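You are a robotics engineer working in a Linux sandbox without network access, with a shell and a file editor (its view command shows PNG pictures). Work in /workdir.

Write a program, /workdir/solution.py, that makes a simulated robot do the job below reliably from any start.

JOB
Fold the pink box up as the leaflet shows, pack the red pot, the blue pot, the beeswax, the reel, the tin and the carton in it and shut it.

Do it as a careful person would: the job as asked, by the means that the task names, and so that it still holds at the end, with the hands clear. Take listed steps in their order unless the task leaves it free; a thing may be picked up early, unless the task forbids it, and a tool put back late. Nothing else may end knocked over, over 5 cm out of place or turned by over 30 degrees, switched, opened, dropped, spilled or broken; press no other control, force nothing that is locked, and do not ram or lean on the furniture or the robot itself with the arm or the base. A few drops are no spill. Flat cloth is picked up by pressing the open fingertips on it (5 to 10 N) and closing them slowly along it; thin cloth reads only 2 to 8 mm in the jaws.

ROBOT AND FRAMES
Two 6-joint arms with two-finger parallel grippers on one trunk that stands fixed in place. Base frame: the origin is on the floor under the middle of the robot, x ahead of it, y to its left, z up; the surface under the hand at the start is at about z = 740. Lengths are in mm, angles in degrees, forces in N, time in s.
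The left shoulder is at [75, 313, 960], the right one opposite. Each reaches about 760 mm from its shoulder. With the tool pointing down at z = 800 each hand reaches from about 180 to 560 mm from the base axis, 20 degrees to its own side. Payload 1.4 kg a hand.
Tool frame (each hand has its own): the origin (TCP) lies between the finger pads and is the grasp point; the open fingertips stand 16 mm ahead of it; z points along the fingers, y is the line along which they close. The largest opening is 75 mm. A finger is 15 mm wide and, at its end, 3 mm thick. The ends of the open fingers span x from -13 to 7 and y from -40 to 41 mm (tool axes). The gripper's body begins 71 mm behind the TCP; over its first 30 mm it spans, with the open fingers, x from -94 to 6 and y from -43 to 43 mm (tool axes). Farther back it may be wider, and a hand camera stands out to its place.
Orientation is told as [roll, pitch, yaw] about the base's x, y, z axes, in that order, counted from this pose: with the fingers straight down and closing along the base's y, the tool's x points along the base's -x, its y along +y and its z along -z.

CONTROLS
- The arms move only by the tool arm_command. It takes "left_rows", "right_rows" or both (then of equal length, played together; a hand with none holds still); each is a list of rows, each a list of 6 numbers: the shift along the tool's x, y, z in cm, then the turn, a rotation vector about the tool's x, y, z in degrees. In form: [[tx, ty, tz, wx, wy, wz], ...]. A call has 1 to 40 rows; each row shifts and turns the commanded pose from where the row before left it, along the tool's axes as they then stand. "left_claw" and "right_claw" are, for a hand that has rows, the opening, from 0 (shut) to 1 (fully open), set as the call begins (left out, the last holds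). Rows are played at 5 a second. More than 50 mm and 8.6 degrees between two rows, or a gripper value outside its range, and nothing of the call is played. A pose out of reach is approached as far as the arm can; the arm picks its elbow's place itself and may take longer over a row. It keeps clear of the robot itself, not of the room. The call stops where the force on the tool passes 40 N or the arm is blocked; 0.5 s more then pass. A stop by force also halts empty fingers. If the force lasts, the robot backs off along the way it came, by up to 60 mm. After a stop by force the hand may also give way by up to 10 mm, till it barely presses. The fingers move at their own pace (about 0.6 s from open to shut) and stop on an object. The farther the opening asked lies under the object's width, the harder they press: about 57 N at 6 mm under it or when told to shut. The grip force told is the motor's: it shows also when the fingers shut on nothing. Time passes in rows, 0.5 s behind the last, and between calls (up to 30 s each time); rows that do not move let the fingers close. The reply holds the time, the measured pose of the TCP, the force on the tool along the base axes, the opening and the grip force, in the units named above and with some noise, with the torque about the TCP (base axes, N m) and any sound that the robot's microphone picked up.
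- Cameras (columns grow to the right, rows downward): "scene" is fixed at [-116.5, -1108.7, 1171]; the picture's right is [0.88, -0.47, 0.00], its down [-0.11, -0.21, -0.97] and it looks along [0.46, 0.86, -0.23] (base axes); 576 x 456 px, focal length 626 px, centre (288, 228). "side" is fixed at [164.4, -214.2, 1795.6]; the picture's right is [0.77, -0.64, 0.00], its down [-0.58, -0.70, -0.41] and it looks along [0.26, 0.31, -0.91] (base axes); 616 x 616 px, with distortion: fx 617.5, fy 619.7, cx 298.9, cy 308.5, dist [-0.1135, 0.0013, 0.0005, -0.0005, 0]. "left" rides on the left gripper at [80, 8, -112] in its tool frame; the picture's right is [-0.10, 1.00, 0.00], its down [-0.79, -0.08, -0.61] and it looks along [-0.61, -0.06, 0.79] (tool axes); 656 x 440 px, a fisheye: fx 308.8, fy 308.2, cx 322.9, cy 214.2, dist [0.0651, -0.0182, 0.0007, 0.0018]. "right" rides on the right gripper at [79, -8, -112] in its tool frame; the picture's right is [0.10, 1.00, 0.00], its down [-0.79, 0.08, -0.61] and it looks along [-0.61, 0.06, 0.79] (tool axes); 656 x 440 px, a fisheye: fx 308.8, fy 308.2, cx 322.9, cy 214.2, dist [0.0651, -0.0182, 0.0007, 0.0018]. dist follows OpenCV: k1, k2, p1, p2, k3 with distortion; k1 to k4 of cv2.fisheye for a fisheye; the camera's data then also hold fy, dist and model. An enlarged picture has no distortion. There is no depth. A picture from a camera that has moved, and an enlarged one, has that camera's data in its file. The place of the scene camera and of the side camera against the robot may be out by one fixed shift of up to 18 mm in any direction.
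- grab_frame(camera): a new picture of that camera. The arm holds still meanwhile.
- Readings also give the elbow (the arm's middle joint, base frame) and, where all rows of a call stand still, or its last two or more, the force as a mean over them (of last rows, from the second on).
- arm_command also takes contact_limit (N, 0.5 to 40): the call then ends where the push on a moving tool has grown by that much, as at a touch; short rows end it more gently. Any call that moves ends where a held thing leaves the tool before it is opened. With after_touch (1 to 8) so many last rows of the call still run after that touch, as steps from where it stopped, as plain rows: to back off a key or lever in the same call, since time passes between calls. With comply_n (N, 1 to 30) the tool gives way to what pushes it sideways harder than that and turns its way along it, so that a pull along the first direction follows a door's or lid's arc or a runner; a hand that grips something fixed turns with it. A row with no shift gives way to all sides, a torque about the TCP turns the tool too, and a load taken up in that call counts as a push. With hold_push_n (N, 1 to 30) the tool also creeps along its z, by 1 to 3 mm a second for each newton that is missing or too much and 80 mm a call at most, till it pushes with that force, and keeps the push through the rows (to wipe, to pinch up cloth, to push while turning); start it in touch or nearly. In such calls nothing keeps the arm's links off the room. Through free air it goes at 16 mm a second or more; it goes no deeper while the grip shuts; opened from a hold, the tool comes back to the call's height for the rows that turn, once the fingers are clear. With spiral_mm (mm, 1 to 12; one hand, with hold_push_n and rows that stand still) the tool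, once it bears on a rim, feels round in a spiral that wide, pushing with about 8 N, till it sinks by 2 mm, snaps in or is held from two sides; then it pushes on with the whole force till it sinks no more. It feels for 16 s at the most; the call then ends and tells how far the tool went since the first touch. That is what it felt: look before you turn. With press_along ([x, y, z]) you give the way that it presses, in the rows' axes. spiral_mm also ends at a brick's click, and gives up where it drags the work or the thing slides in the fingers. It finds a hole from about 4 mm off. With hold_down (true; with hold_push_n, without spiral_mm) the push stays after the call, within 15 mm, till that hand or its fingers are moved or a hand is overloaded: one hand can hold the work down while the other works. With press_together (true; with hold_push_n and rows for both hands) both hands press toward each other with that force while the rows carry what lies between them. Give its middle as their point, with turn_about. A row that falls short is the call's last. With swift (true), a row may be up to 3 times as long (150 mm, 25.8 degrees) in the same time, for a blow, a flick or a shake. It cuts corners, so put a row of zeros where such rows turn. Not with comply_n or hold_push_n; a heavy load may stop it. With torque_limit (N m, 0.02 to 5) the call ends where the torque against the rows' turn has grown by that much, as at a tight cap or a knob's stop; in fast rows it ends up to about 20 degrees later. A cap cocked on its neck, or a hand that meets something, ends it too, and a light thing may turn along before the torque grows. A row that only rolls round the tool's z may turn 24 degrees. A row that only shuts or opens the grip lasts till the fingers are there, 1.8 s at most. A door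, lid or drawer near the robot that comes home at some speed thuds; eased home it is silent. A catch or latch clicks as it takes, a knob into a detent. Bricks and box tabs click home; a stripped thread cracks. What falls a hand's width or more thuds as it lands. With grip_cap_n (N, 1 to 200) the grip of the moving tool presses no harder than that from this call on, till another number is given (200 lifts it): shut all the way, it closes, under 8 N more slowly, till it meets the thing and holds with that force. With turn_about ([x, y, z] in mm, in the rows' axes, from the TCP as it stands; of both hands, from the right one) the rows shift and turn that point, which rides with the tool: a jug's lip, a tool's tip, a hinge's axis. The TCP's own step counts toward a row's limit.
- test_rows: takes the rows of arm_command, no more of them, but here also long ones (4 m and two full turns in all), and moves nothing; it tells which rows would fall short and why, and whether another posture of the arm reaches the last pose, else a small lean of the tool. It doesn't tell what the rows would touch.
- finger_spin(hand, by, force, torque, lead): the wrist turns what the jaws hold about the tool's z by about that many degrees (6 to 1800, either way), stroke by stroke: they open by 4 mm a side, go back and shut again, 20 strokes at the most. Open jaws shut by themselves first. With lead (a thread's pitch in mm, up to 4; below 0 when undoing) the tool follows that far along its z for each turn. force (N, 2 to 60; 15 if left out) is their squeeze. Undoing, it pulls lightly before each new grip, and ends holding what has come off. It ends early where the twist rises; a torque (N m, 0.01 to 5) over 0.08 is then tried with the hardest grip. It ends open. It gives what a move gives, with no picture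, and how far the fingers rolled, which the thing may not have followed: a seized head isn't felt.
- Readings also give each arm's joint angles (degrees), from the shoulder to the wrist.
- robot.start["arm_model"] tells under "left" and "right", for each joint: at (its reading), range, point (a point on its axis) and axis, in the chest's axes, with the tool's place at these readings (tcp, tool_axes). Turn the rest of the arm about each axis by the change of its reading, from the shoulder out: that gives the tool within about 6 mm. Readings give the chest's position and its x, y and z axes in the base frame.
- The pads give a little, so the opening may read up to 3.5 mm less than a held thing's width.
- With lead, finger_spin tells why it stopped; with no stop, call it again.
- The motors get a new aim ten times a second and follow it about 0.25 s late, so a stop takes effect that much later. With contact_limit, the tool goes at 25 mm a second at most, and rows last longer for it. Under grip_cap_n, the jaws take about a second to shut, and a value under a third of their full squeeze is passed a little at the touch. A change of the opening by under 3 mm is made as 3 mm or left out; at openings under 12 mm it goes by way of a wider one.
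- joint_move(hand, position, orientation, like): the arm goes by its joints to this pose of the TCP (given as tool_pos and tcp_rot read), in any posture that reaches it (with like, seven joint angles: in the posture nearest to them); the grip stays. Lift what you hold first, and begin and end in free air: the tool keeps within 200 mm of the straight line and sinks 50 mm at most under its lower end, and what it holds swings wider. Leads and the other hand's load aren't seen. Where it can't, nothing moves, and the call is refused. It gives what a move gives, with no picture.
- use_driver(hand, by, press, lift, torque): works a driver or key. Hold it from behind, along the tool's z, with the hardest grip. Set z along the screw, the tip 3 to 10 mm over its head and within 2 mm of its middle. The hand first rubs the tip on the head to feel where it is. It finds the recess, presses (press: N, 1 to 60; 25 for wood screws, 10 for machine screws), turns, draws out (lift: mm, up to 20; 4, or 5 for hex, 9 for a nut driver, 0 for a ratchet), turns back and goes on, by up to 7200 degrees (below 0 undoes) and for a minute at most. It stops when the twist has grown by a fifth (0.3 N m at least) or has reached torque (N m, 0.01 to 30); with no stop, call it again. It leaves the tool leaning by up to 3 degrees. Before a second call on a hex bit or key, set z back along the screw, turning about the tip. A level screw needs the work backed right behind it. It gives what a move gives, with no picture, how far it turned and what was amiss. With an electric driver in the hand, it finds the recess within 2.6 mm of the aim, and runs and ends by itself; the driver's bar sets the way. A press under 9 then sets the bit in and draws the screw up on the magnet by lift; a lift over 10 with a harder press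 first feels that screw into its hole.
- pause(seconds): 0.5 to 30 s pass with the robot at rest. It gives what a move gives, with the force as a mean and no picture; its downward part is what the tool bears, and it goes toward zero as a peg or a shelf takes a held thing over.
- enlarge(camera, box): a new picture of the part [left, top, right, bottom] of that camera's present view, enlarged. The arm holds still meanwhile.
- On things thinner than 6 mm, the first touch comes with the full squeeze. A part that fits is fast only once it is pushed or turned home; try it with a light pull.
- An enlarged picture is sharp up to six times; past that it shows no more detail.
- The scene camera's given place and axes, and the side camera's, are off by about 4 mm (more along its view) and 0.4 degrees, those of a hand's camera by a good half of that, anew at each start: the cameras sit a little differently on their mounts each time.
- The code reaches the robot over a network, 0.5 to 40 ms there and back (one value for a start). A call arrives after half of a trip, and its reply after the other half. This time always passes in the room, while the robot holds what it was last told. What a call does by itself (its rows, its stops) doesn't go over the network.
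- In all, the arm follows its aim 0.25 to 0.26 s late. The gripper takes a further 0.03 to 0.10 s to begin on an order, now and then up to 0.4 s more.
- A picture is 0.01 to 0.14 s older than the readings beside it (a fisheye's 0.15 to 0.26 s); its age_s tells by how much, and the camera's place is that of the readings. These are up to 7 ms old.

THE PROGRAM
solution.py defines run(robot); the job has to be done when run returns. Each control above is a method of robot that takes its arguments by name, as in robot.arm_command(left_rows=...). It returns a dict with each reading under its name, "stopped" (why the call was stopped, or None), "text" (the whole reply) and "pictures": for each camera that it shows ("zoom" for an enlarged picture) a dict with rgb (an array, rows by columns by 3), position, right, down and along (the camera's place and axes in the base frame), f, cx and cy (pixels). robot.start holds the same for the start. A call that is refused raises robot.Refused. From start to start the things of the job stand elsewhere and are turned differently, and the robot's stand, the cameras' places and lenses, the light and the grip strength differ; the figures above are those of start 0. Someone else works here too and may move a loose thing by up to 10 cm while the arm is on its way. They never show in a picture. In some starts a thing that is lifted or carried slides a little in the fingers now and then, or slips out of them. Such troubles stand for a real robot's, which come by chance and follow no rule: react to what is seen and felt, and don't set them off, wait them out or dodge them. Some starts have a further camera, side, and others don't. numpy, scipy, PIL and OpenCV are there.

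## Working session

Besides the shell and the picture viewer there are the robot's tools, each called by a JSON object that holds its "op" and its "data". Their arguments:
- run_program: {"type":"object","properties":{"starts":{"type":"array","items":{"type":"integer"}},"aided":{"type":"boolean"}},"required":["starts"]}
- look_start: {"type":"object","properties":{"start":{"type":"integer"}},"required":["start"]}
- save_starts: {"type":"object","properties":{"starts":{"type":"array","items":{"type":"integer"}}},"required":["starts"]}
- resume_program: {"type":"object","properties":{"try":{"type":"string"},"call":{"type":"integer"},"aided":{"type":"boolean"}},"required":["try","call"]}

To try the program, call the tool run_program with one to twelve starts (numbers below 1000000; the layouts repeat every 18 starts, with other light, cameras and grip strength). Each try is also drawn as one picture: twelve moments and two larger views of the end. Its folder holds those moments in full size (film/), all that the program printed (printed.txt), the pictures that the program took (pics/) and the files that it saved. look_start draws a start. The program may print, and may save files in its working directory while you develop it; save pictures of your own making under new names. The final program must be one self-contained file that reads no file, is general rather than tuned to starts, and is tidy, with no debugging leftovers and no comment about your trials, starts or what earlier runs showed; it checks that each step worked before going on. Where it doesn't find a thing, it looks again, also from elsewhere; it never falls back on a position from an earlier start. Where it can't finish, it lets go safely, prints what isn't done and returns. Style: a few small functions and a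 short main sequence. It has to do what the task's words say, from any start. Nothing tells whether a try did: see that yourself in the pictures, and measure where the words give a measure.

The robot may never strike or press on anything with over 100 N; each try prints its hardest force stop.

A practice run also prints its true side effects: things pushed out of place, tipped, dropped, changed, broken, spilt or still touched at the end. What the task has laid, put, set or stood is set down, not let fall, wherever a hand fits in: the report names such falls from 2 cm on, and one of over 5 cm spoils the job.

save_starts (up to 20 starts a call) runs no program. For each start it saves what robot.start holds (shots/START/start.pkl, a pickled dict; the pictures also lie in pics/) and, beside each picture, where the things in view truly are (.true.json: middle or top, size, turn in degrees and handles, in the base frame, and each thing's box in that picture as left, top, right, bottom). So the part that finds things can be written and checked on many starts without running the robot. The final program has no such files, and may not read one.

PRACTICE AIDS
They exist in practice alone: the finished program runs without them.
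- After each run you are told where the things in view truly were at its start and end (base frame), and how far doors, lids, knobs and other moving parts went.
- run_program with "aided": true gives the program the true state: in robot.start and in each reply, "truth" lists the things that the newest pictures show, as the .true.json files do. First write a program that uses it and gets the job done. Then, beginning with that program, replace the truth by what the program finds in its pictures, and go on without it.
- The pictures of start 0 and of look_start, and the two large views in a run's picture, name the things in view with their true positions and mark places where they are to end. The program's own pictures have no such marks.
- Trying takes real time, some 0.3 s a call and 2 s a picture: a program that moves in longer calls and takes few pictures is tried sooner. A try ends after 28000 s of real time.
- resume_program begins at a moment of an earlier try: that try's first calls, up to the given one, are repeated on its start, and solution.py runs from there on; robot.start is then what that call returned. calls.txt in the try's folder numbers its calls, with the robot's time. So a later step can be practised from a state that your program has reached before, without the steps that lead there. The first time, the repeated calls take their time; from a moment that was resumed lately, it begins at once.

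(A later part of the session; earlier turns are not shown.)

```bash
cd /workdir && cat runs/093_start68/log.txt | tail -80; ls runs/093_start68 runs/093_start68/pics | head -100
```

```text
gripped r (-1,-80,25) d(-1,-1,-2) e(-3,2,-1) F(2,0,-8) o9 | [383, -38, 741, -1] inner=90.2
tipped l (-124,434,174) d(-2,0,-0) e(1,1,-4) F(-2,-0,-0) o44 r (-2,-92,25) d(-2,-2,-2) e(-9,2,3) F(-2,-1,1) o9 | [383, -48, 773, -1] 
under l (0,252,44) d(0,1,1) e(-2,0,3) F(-2,-1,2) o0 r (-2,-92,25) d(-2,-2,-1) e(-9,2,2) F(-2,-1,2) o9 | [382, -48, 773, -1] 
set down l (-1,252,43) d(-1,1,1) e(-2,1,3) F(-0,-0,1) o0 r (2,-76,25) d(1,2,-2) e(8,2,-1) F(2,0,-7) o9 | [387, -36, 744, -1] flap=1.9 lid=11.0
upright l (-0,58,115) d(-0,1,-3) e(-0,1,-1) F(3,-3,-1) o0 r (2,-77,25) d(1,2,-2) e(6,2,-1) F(1,1,-6) o9 | [387, -36, 743, -1] lid=19.5
   look 4 t=804 wrong=0.016 (390,-33,-1) (387,-36,741,-1,0) back=33.9/0 lid=4.1/20
CHECKPOINT open 416 t=804
hold r (4,139,3) d(4,-3,-0) e(-11,-16,-1) F(1,1,-19) o0 | [387, -29, 771, -2] back=21.4 bear+=89.0 lid=-0.1
   look 5 t=819 wrong=0.014 (390,-32,-2) (387,-29,771,-2,21) wing+=6.5/0 wing-=-2.6/0 tip=22.2/nan
landed l (91,235,1) d(-2,-0,0) e(-1,4,-2) F(4,-0,-11) o58 | [387, -29, 771, -2] 
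closed l (92,233,1) d(6,-2,0) e(-4,-12,-4) F(-5,1,-8) o46 | [387, -29, 771, -2] 
pry l (90,233,-1) d(4,-2,-3) e(-5,-10,-4) F(-1,1,-18) o42 | [387, -29, 771, -2] 
rolled 15 l (85,234,5) d(2,-1,-3) e(-3,-3,-4) F(-3,1,-17) o41 | [387, -29, 771, -2] wing+=20.0
rolled 29 l (69,235,0) d(-12,0,-13) e(-6,19,-4) F(-2,1,-7) o0 | [387, -29, 771, -2] wing+=5.2
   look 6 t=841 wrong=0.013 (391,-29,-1) (387,-29,770,-2,21) wing+=13.6/5 wing-=-2.6/0 tip=21.6/nan
at l (73,236,3) d(-1,1,-1) e(0,0,1) F(-3,-0,0) o75 | [387, -29, 770, -2] 
  track (-2,-0,0) l (71,236,12) d(3,1,-3) e(-1,-8,2) F(-6,0,2) o75 | [387, -29, 770, -2] lid=2.1 wing+=13.2
  track (-4,0,2) l (42,240,22) d(-16,4,-2) e(9,31,4) F(-2,0,1) o75 | [388, -29, 769, -1] lid=-0.1 wing+=6.6
  track (-3,-0,1) l (24,239,28) d(-22,4,-2) e(9,46,7) F(-3,1,1) o75 | [388, -29, 769, -1] 
  track (-1,-1,-0) l (19,237,30) d(-14,2,-2) e(3,27,4) F(-3,0,1) o75 | [388, -29, 769, -1] 
  track (-1,-1,-1) l (14,236,26) d(-10,0,-4) e(2,23,2) F(-2,-0,1) o75 | [388, -29, 769, -1] 
  track (0,-0,-2) l (11,236,23) d(-6,1,-5) e(-0,15,1) F(-3,-1,1) o75 | [388, -29, 769, -1] 
  track (1,-0,-2) l (9,236,20) d(-4,1,-3) e(-2,5,0) F(-1,0,1) o75 | [388, -29, 769, -1] 
f=12 l (-17,241,4) d(-23,6,-8) e(16,45,5) F(0,-1,-15) o75 | [388, -29, 769, -1] 
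   look 7 t=859 wrong=0.018 (393,-28,-0) (388,-29,769,-1,20) wing+=15.0/7 wing-=-2.7/0 tip=20.7/nan
at l (73,236,3) d(-1,1,-1) e(-1,-3,1) F(-6,1,1) o75 | [389, -29, 769, -1] 
  track (-2,0,0) l (71,236,13) d(3,1,-2) e(-1,-9,1) F(-4,1,1) o75 | [389, -29, 768, -1] lid=2.9 wing+=13.9
  track (-4,0,2) l (35,240,22) d(-23,5,-2) e(13,44,5) F(-4,0,2) o75 | [390, -28, 768, 0] lid=-0.1 wing+=6.4
  track (-3,-0,1) l (27,238,28) d(-20,3,-1) e(6,39,5) F(-2,-0,0) o75 | [390, -28, 768, 0] 
  track (-1,-0,0) l (21,236,31) d(-12,1,-2) e(2,24,3) F(-3,-1,0) o75 | [390, -28, 768, 0] 
  track (-1,-0,-1) l (14,236,26) d(-10,1,-4) e(1,20,3) F(-4,1,1) o75 | [390, -28, 768, 0] 
  track (0,-0,-1) l (11,236,24) d(-6,1,-3) e(-0,12,2) F(-3,-1,0) o75 | [390, -28, 768, 0] 
  track (0,-0,-1) l (9,236,22) d(-4,1,-2) e(-1,9,2) F(-2,0,0) o75 | [390, -28, 768, 0] 
f=16 l (-23,243,2) d(-28,8,-9) e(21,53,7) F(-3,1,-19) o75 | [390, -28, 768, 0] 
   look 8 t=878 wrong=0.019 (395,-27,1) (390,-28,768,0,19) wing+=14.3/6 wing-=-2.1/0 tip=19.7/nan
at l (73,236,3) d(-1,1,-1) e(2,-1,1) F(-5,0,1) o75 | [390, -28, 768, 0] 
  track (-2,-0,0) l (70,236,13) d(2,1,-2) e(2,-6,1) F(-7,1,3) o75 | [390, -28, 768, 0] lid=2.4 wing+=14.2
  track (-3,-0,1) l (68,235,23) d(9,0,-1) e(-2,-18,1) F(-7,0,2) o75 | [391, -28, 766, 1] lid=7.6 wing+=17.5
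  track (-5,-0,2) l (9,241,24) d(-37,6,-6) e(15,72,8) F(-1,-0,1) o75 | [391, -27, 766, 1] lid=-0.0 wing+=6.3
  track (-3,-0,2) l (13,237,32) d(-20,2,-0) e(5,42,7) F(-3,0,1) o75 | [391, -27, 767, 1] 
  track (-1,-0,-1) l (11,236,27) d(-14,1,-4) e(2,26,4) F(-4,1,1) o75 | [391, -27, 767, 1] 
  track (0,-0,-2) l (10,236,23) d(-8,1,-4) e(-0,16,4) F(-1,0,-0) o75 | [391, -27, 767, 1] 
  track (1,-0,-1) l (9,236,21) d(-4,1,-2) e(-1,8,3) F(-3,0,1) o75 | [391, -27, 767, 1] 
f=20 l (-23,243,2) d(-28,8,-9) e(22,55,5) F(-2,0,-18) o75 | [391, -27, 767, 1] 
   look 9 t=898 wrong=0.018 (396,-26,2) (391,-27,767,1,18) wing+=14.5/6 wing-=-2.5/0 tip=18.7/nan
at l (73,235,3) d(-0,0,-1) e(1,0,0) F(-5,-0,1) o75 | [391, -27, 767, 1] 
  track (-2,-0,0) l (70,235,12) d(2,0,-3) e(0,-7,0) F(-3,0,2) o75 | [391, -27, 766, 1] lid=2.2 wing+=14.2
  track (-4,0,2) l (68,235,25) d(9,-0,1) e(-2,-20,2) F(-7,-0,2) o75 | [392, -27, 764, 2] back=16.1 lid=8.4 wing+=17.5
  track (-5,0,3) l (59,237,33) d(13,2,3) e(-2,-27,5) F(-6,-2,2) o75 | [394, -27, 761, 4] back=13.7 lid=11.8 wing+=21.4
  track (-7,-0,3) l (-18,241,29) d(-51,6,-4) e(17,101,8) F(-4,-0,1) o75 | [394, -26, 763, 5] lid=-0.1 wing+=5.6
  track (-3,-0,0) l (-6,238,27) d(-30,3,-4) e(5,61,10) F(-0,0,1) o75 | [394, -26, 763, 5] 
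  track (-0,0,-1) l (6,236,24) d(-12,1,-4) e(2,25,6) F(-4,2,1) o75 | [394, -26, 763, 5] 
  track (1,0,-2) l (7,237,21) d(-6,1,-3) e(2,13,6) F(-2,0,0) o75 | [394, -26, 763, 5] 
f=24 l (-24,245,2) d(-29,9,-8) e(25,57,6) F(-1,-1,-19) o75 | [394, -26, 763, 5] 
   look 10 t=918 wrong=0.014 (399,-24,5) (394,-26,763,5,15) wing+=7.8/6 wing-=1.0/0 tip=14.6/nan
landed l (90,234,1) d(-3,-1,0) e(-1,5,-2) F(0,0,-9) o59 | [394, -26, 763, 5] 
closed l (92,232,1) d(5,-3,0) e(-6,-13,-4) F(-4,1,-8) o47 | [394, -26, 763, 5] 
pry l (89,232,-1) d(3,-3,-3) e(-7,-10,-2) F(-2,0,-19) o42 | [394, -26, 763, 5] 
rolled 15 l (83,234,5) d(0,-1,-4) e(-3,-3,-2) F(-3,2,-16) o41 | [394, -26, 763, 5] wing+=27.3
rolled 29 l (84,232,9) d(3,-3,-4) e(-8,-5,-5) F(-5,1,-9) o36 | [394, -26, 763, 5] wing+=40.5
rolled 44 l (78,233,11) d(2,-2,-4) e(-8,-1,-3) F(-6,-0,-10) o35 | [394, -26, 763, 5] wing+=55.3
   look 11 t=941 wrong=0.012 (399,-23,5) (394,-26,763,5,15) wing+=26.1/21 wing-=-0.2/0 tip=15.3/nan
at l (70,236,8) d(-1,1,-2) e(2,0,2) F(-3,0,2) o75 | [394, -26, 763, 5] wing+=23.5
  track (-1,-0,0) l (67,237,14) d(-1,2,-1) e(-0,-0,1) F(-4,1,1) o75 | [394, -26, 763, 5] wing+=31.9
  track (-3,-0,1) l (60,236,23) d(1,1,-1) e(-1,-2,3) F(-7,1,3) o75 | [394, -26, 763, 5] wing+=48.5
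  track (-4,-0,2) l (49,236,30) d(2,1,0) e(-2,-6,2) F(-6,0,2) o75 | [394, -26, 763, 5] wing+=67.5
  track (-5,-0,2) l (31,237,33) d(-2,1,1) e(2,3,-0) F(-6,1,2) o75 | [394, -26, 763, 5] wing+=93.5
  track (-5,-0,0) l (22,236,30) d(-2,1,-0) e(2,0,3) F(-7,0,1) o75 | [395, -26, 763, 5] wing+=109.7
  track (-5,-0,0) l (14,237,27) d(-4,2,-1) e(3,4,-1) F(-6,-0,-1) o75 | [395, -26, 763, 5] wing+=127.2
  track (-5,-0,-0) l (8,237,24) d(-5,2,1) e(3,5,-2) F(-6,-0,-1) o75 | [395, -26, 763, 5] wing+=139.3
f=24 l (-36,247,4) d(-41,12,-7) e(25,83,9) F(-2,1,-23) o75 | [395, -26, 763, 5] wing+=79.9
   look 12 t=961 wrong=0.013 (399,-24,5) (395,-26,763,5,15) wing+=78.3/79 wing-=-1.6/0 tip=15.0/nan
at l (39,236,29) d(-5,1,-1) e(1,8,2) F(-4,1,1) o75 | [395, -26, 763, 5] wing+=86.2
  track (-2,-0,-0) l (28,236,30) d(-5,1,-2) e(3,8,1) F(-3,1,-0) o75 | [395, -26, 763, 5] wing+=103.0
  track (-4,-0,-1) l (12,237,28) d(-12,2,-3) e(6,21,4) F(-3,1,-0) o75 | [395, -26, 763, 5] wing+=131.6
  track (-3,-0,-1) l (9,237,26) d(-9,2,-2) e(6,15,2) F(-5,0,-1) o75 | [395, -26, 763, 5] wing+=138.3
  track (-2,-0,-2) l (7,237,23) d(-6,2,-1) e(2,9,2) F(-5,1,-1) o75 | [395, -26, 763, 5] wing+=143.9
f=24 l (-22,244,2) d(-27,9,-9) e(20,51,4) F(-2,1,-19) o75 | [395, -26, 763, 5] wing+=86.8
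   look 13 t=978 wrong=0.015 (399,-24,5) (395,-26,763,5,15) wing+=80.5/81 wing-=1.1/0 tip=13.9/nan
FAILED the wing+ does not stay folded
runs/093_start68:
calls.txt
ck_gathered.pkl
ck_open.pkl
film
film.png
k001_item.pkl
k002_look.pkl
k003_look.pkl
k004_look.pkl
k005_look.pkl
k006_look.pkl
k007_look.pkl
k008_look.pkl
k009_look.pkl
k010_look.pkl
k011_look.pkl
k012_look.pkl
k013_look.pkl
log.txt
pics
printed.txt
solution.py

runs/093_start68/pics:
435_left.json
435_left.png
448_right.json
448_right.png
451_right.json
451_right.png
468_right.json
468_right.png
473_left.json
473_left.png
487_left.json
487_left.png
501_left.json
501_left.png
516_left.json
516_left.png
530_left.json
530_left.png
544_left.json
544_left.png
559_left.json
559_left.png
573_left.json
573_left.png
585_left.json
585_left.png
```

```bash
cd /workdir && cat dev/g_lid.py && cat dev/z_main.py && cat dev/zz_final.py
```

```text
# The back wall and the lid

def grip_front(bot):
    """Hold the box by its front wall."""
    h = bot.front
    at = lambda z, f=0: finger(bot, np.array([0, -78.5, z]), V, UP, near(bot), 0, -f * UP)
    reach(bot, h, at(100), 28)
    move(bot, h, [at(60), at(27)], step=15)
    move(bot, h, at(27), 0, hold=3)
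    move(bot, h, at(27, 6))
    bot.held = h, at(27, 6)[1]
    report(bot, 'gripped', bot.box, [h])


def free_front(bot):
    h = bot.front
    at = lambda z: finger(bot, np.array([0, -78.5, z]), V, UP, near(bot))
    bot.held = None
    move(bot, h, at(27), 28, hold=2)
    move(bot, h, [at(62), finger(bot, np.array([0, -140, 70]), V, turned(UP, -V, 20), near(bot))], step=20)


def steer(bot, goals, more, tries=3):
    """Go to waypoints against loads that are only roughly known; `more` gathers the push that makes up the lag."""
    for _ in range(tries):
        bot.go(step=8, **{h: (T, push + more[h]) for h, (T, push) in goals.items()})
        late = [bot.arms[h] for h, (T, _) in goals.items() if gap(bot.arms[h].now, T)[0] > 1.8]
        for arm in late:
            push = more[arm.name] + 0.7 * np.linalg.solve(arm.give(arm.aim), arm.aim - arm.q)
            more[arm.name] = push * min(1, 30 / gap(arm.command(arm.aim, 0, push), arm.chain(arm.aim)[0])[0])
        if not late:
            break
    report(bot, f'  steer {_}', bot.box, list(goals))


def on_lid(back, lid, s, off=0.0):
    """The point s along the lid and off its outside, at these angles of the back wall and the lid."""
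    return apply(panel_poses({'back': back, 'lid': lid})['lid'], [0, 129.5 + s, -off])


def behind_lid(bot, tip, slope, f=0.0):
    """A waypoint for the shut fingers that push the lid up from below, the lid standing at slope."""
    side = turned(V, near(bot), np.clip(95 - slope, 0, 20))
    return finger(bot, tip, side, turned(UP, side, np.clip(150 - slope, 0, 62)), near(bot), 0, f * turned(UP, -V, slope))


def lid_path(bot, slope=0):
    """Waypoints that push the lid up from the slope it has."""
    steps = ((24, 14, 140), (36, 21, 130), (48, 27, 125), (60, 32, 115), (70, 36, 100), (82, 34, 75))
    return [behind_lid(bot, on_lid(b, l, s), b + l, b / 40) for b, l, s in steps if b + l > slope]


def push_lid(bot):
    """Push the lid up from behind, and the back wall with it. To get under a low lid, the tray is tipped forward."""
    h, back, lid, grip = bot.back, bot.angles['back'], bot.angles['lid'], bot.arms[bot.front].goal
    low, longer = on_lid(back, lid, 153)[2] < 60, 30 * (bot.angles['flap'] < 30)
    tipped = [about(apply(bot.box, -83 * V), a * bot.box[:3, 0]) @ grip for a in (0, 8, 16, 24)]
    if low:
        move(bot, bot.front, tipped, hold=1)
        report(bot, 'tipped', bot.box)
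        back, lid = 20, 0
    reach(bot, h, behind_lid(bot, np.array([0, 335 + longer, 110]), 0), 0)
    move(bot, h, [behind_lid(bot, on_lid(back, lid, s, 18), back + lid) for s in (195 + longer, 125)], step=12)
    if low:
        report(bot, 'under', bot.box)
        move(bot, bot.front, tipped[::-1] + [(grip, bot.held[1])])
        report(bot, 'set down', bot.box)
    move(bot, h, lid_path(bot, back + lid), step=12, hold=1)
    report(bot, 'upright', bot.box)


def raise_back(bot):
    """While one hand holds the front wall, the other folds the back wall up, till it keeps the lid off the table."""
    for _ in range(4):
        park(bot, bot.back)
        look(bot, bot.front, -20, ['back lid'])
        if bot.angles['back'] > 25:
            bot.hands = [bot.front]
            return
        grip_front(bot)
        push_lid(bot)
        down = [T for T, _ in lid_path(bot)[-2:0:-1]]
        move(bot, bot.back, down + [behind_lid(bot, np.array([0, 320, 110]), 40)], step=15)
        park(bot, bot.back)
        free_front(bot)
    raise Failed('the back wall does not stand')


def lay_on_lid(bot):
    """Press the lid down and hold it, so that the table backs it; the tray tips up meanwhile."""
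    back, lid = bot.angles['back'], bot.angles['lid']
    arc = [on_lid(back, lid, 12, -70)] + [on_lid(back * t, lid * t, 12, -off) for t, off in ((1, 12), (1, 3), (0.7, 3), (0.45, 3))]
    hold(bot, bot.front, 142, arc=arc)
    bot.angles.update(back=0.0, lid=0.0, tip=25.0)


def set_upright(bot):
    """Lift the lid by its flap till the box stands on its tray again."""
    def at(back, lift=0):
        T = panel_poses({'back': back, 'lid': back / 12, 'flap': bot.angles['flap']})['flap']
        return finger(bot, apply(T, [0, 300 + lift, CARD / 2]), T[:3, 2], turned(T[:3, 1], near(bot), 14), near(bot))[0]

    h = bot.back
    reach(bot, h, at(0, 50), 26)
    move(bot, h, at(0), step=15)
    move(bot, h, at(0), 0, hold=3)
    report(bot, 'flap held', bot.box, [h])
    let_go(bot, bot.front)
    report(bot, 'let go', bot.box, [h])
    move(bot, h, [at(back) for back in range(4, 37, 4)], step=15, hold=1)
    report(bot, 'lifted', bot.box, [h])
    move(bot, h, at(36), 26, hold=2)
    move(bot, h, at(36, 55), step=20)
    report(bot, 'freed', bot.box, [h])
    bot.angles.update(back=36.0, lid=3.0, tip=0.0)


def fold_lid_edges(bot):
    """Fold the lid's wings and its flap."""
    h = bot.back
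    check = lambda: look(bot, h, 265, ['wing+', 'wing-', 'tip'])
    lay_on_lid(bot)
    check()
    for s in -near(bot)[0] * np.array([1, -1]):
        c = Crease(named('wing', s), h, (72.2 * s, 235), s * U, 40, V, 44, (0, 12) if s == near(bot)[0] else (5, 0))
        crease(bot, c, check, 88, 163, 12)
    c = Crease('flap', h, (14 * near(bot)[0], 283), V, 39.6, near(bot), 38)
    crease(bot, c, lambda: look(bot, h, 300, ['flap', 'tip'], near(bot)), 48, 112, 0)
    checkpoint(bot, 'flap')
    set_upright(bot)
    raise_back(bot)


def astride(bot, slope, back, press=2.5, stop=0.0, off=0.0):
    """A waypoint with one finger on the lid and the other behind the back wall."""
    heel = apply(panel_poses({'back': back})['back'], [0, 81.5 + 39, 0])
    toe = min((on_lid(back, slope - back, s) for s in range(55, 90)), key=lambda p: abs(np.linalg.norm(p - heel) - 76))
    line = unit(toe - heel)
    up = np.cross(line, U)
    return finger(bot, heel + off * up, line, up, near(bot), -37.5, press * turned(UP, -V, slope) - stop * V)


def ahead(bot, v, z, force=(0, 0, 0), lean=42):
    """A waypoint for the shut fingers that lean in from the front."""
    return finger(bot, np.array([0, v, z]), V, turned(UP, -V, lean), near(bot), 0, force)


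def lag(bot, h, way):
    """How far the hand stands behind this waypoint, along the box."""
    return (apply(bot.arms[h].now, TIP * UP) - apply(way[0], TIP * UP)) @ bot.box[:3, 1]


def clamp(bot, steps):
    """Clamp the box between the two hands; gives the back hand's shift against the model."""
    front = lambda f: ahead(bot, -85.2, 30, f * V)
    move(bot, bot.front, [ahead(bot, -140, 35), front(0.7)], 0, step=15)
    for slope, back, f, off in steps:
        way = astride(bot, slope, back, 2.4, f, off)
        bot.go(step=8, hold=1, **{bot.back: way, bot.front: front(f + 0.7)}, **claw(bot.back, 75))
        report(bot, 'clamp', bot.box)
    bot.box = bot.box @ pose(lag(bot, bot.front, front(0)) * V)
    return pose(lag(bot, bot.back, astride(bot, slope, back)) * bot.box[:3, 1])


def tuck_flap(bot, shift, deeper):
    """Lead the flap down behind the front wall while the other hand lowers the lid; False if the lid sticks."""
    h, guide, box, more = bot.back, bot.front, bot.box, dict.fromkeys(HANDS, NO_PUSH)

    def backing(slope, press=2.6, stop=0.0):
        T, push = astride(bot, slope, 90, press, stop)
        return shift @ box @ inv(bot.box) @ T, push

    steer(bot, {h: backing(154), guide: ahead(bot, -91, 30)}, more)
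    move(bot, guide, [ahead(bot, -135, 35), ahead(bot, -125, 97, lean=-3)], step=15)
    easy = bot.arms[h].force[2]
    for slope, v, z, lean, f in ((154, -106, 97, -3, 0), (155, -94, 94, -3, 1), (155, -85, 91, 0, 2), (155, -77, 87, 10, 3), (156, -70, 81, 22, 3.5),
                                 (159, -69, 74, 32, 3.5), (163, -69, 66, 40, 3), (167, -71, 58, 42, 3), (170, -73, 55, 42, 2.5), (173, -82, 60, 42, 0)):
        tip = ahead(bot, v + deeper * (v > -75), z + 1.5 * deeper, f * V, lean)
        steer(bot, {h: backing(slope, 2.6 + 0.3 * f * (slope < 158), 0.9 * f), guide: tip}, more)
        bot.box = box @ pose(lag(bot, h, backing(slope)) * V)
        stuck = bot.arms[h].now[2, 3] > backing(slope)[0][2, 3] + 7 or bot.arms[h].force[2] > easy + 6
        if stuck:
            move(bot, h, backing(152), step=8)
            break
    move(bot, guide, [ahead(bot, -130, 85), ahead(bot, -150, 115)], step=15)
    report(bot, 'left', bot.box)
    return not stuck


def flap_juts(bot):
    """How far the flap shows beyond the line of the front wall's foot, which is taken from the wall's bare end."""
    h = bot.front
    reach(bot, h, finger(bot, np.array([0, -112, 110]), V, turned(UP, near(bot), 8), near(bot)), 75, hold=2)
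    pic = bot.picture(h)
    keep(bot, 'flap', h, pic)
    X, rgb = overhead(pic, pose(TABLE * UP) @ inv(bot.box) @ bot.arms[h].eye(), (0, -85), 95, 0.5)
    u, card = X[:, 0, 0] * near(bot)[0], cv2.morphologyEx(np.uint8(pink(rgb)), cv2.MORPH_OPEN, np.ones((3, 3)))[:, 90:]
    edge, end = card.argmax(1) * 0.5, u[card[:, :130].any(1)].max()
    middle = np.abs(u - end + 80) < 35
    line = np.polyval(np.polyfit(u[middle], edge[middle], 1), u)
    print('   juts', keep.n, np.median((edge - line)[np.abs(u - end + 9) < 5]))
    return np.median((edge - line)[np.abs(u - end + 9) < 5])


def shut_lid(bot):
    """Bring the lid over, tuck its flap in, press it home and see that it stays."""
    h = bot.back
    grip_front(bot)
    push_lid(bot)
    free_front(bot)
    steps = ((135, 70, 0, 10), (135, 70, 0, 0), (142, 82, 1.5, 0), (148, 90, 3, 0), (154, 90, 3, 0))
    for deeper in (0, 2, 4, -1, 3):
        if tuck_flap(bot, clamp(bot, steps), deeper) and flap_juts(bot) < 3.5:
            break
        move(bot, h, astride(bot, 154, 86), step=8)
        steps = steps[-1:]
    else:
        raise Failed('the flap does not go in')
    for press, stop in ((7, 1), (11, 2)):
        move(bot, h, astride(bot, 181, 89, press, stop), hold=1)
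        report(bot, f'push {press}', bot.box, [h])
    move(bot, h, [pose(bot.box[:3, :3] @ d) @ bot.arms[h].now for d in (3 * V + 4 * UP, 40 * V + 50 * UP, 150 * V + 90 * UP)], step=15)
    report(bot, 'off', bot.box, [h])
    park(bot, h)
    bot.angles.update(back=88, lid=93, flap=87)
    look(bot, bot.front, 0, ['lid'], near(bot), 230)
    if bot.angles['lid'] < 72:
        raise Failed('the lid does not stay shut')


# The job

def find_box(bot, shots=()):
    """Calibrate both arms on the flat blank and note where it lies."""
    for stances in (SIGHTS, SURVEYS[:2] + SIGHTS, SIGHTS):
        shots = list(shots)
        for stance in stances:
            shift = 0 if bot.box is None else np.clip(0.6 * apply(bot.box, [0, 70, 0])[1] - 15, -130, 130)
            stand(bot, stance, shift, left_claw=0, right_claw=0)
            shots += sight(bot)
        if min(sum(shot[0] == h for shot in shots) for h in HANDS) > 2:
            worst = calibrate(bot, bot.shots[:1] + [shots])
            print('calibrated', len(shots), round(worst, 1), bot.box[:2, 3], round(bearing(bot.box[:, 0]), 1), truth(bot.last)[0])
            if worst < 5:
                if truth(bot.last)[0]: bot.delta = bot.box @ inv(true_box(bot.last))
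                bot.shots.append(shots)
                return
        shots = []
    raise Failed('the box is not to be seen')


def find_all(bot):
    """Find the blank, the things and the free table, and choose where to fold."""
    find_box(bot, sight(bot, bot.robot.start['pictures']))
    maps = [bare_table(bot, *view) for view in survey(bot, bot.goods)]
    bot.spots, bot.room = maps[0][0], np.max([room for _, room in maps], 0)
    way = np.sign(bot.box[0, 0])
    bot.back, bot.front = HANDS[::int(way)]
    bot.home = flat_pose(385, -40 * way, 90 - 90 * way)


def lay_out(bot):
    """Make room, and slide the blank to where both hands can work on it."""
    for _ in range(7):
        clear_table(bot)
        far, askew = gap(bot.box, bot.home)
        if far < 14 and askew < 4:
            return
        drag(bot, bot.home)
        find_box(bot)
    raise Failed('the box does not slide into reach')


def withdraw(bot):
    """Set down what is being carried, let go and take both hands away."""
    bot.held = None
    for h, arm in bot.arms.items():
        try:
            if h == bot.carrier:
                move(bot, h, pose((TABLE + 6 - apply(arm.now, TIP * UP)[2]) * UP) @ arm.now, step=10, hold=1)
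            move(bot, h, arm.now, arm.opening + 12, hold=3, grip_cap_n=200)
            move(bot, h, pose(max(0, TABLE + 130 - arm.now[2, 3]) * UP) @ arm.now @ pose(-30 * UP), step=15)
            park(bot, h)
        except (Failed, bot.robot.Refused):
            print(f'The {h} hand is not parked.')


STEPS = [('found', find_all), ('cleared', clear_table), ('laid', lay_out), ('sides', fold_sides), ('fears', lambda bot: fold_ears(bot, bot.front, 'fear')), ('bears', lambda bot: fold_ears(bot, bot.back, 'bear')),
         ('tray', fold_front), ('gathered', gather), ('open', raise_back), ('edges', fold_lid_edges),
         ('packed', lambda bot: [pack(bot, g) for g in bot.goods]), ('done', shut_lid)]


def run(robot):
    names = [n for n, _ in STEPS]
    if FROM:
        bot = resume(robot, *FROM)
    else:
        bot = Bot(Counted(robot))
    try:
        for name, step in STEPS[names.index({'raised': 'bears', 'flap': 'open'}.get(FROM[1], FROM[1])) + 1 if FROM else 0:names.index(UPTO) + 1]:
            step(bot)
            checkpoint(bot, name)
    except (Failed, robot.Refused) as e:
        print('FAILED', e)
        withdraw(bot)
def steps(bot):
    """The job's steps in their order, each with the words that tell of it."""
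    return [('finding the box and the things', lambda: find_all(bot)),
            ('laying the blank out', lambda: lay_out(bot)),
            ('folding the side walls', lambda: fold_sides(bot)),
            ('turning the front ears in', lambda: fold_ears(bot, bot.front, 'fear')),
            ('turning the back ears in', lambda: fold_ears(bot, bot.back, 'bear')),
            ('locking the front wall', lambda: fold_front(bot)),
            ('bringing the things within reach', lambda: gather(bot)),
            ('folding the back wall up', lambda: raise_back(bot)),
            ('folding the wings and the flap', lambda: fold_lid_edges(bot)),
            *((f'packing the {good.name}', lambda good=good: pack(bot, good)) for good in bot.goods),
            ('shutting the lid', lambda: shut_lid(bot))]


def run(robot):
    bot = Bot(robot)
    todo = steps(bot)
    try:
        while todo:
            todo[0][1]()
            todo.pop(0)
        print('The box is folded, packed and shut.')
    except (Failed, robot.Refused, ValueError, IndexError, TypeError) as error:
        print(f'Stopped: {error}. Not done: ' + ', '.join(words for words, _ in todo) + '.')
        withdraw(bot)
```

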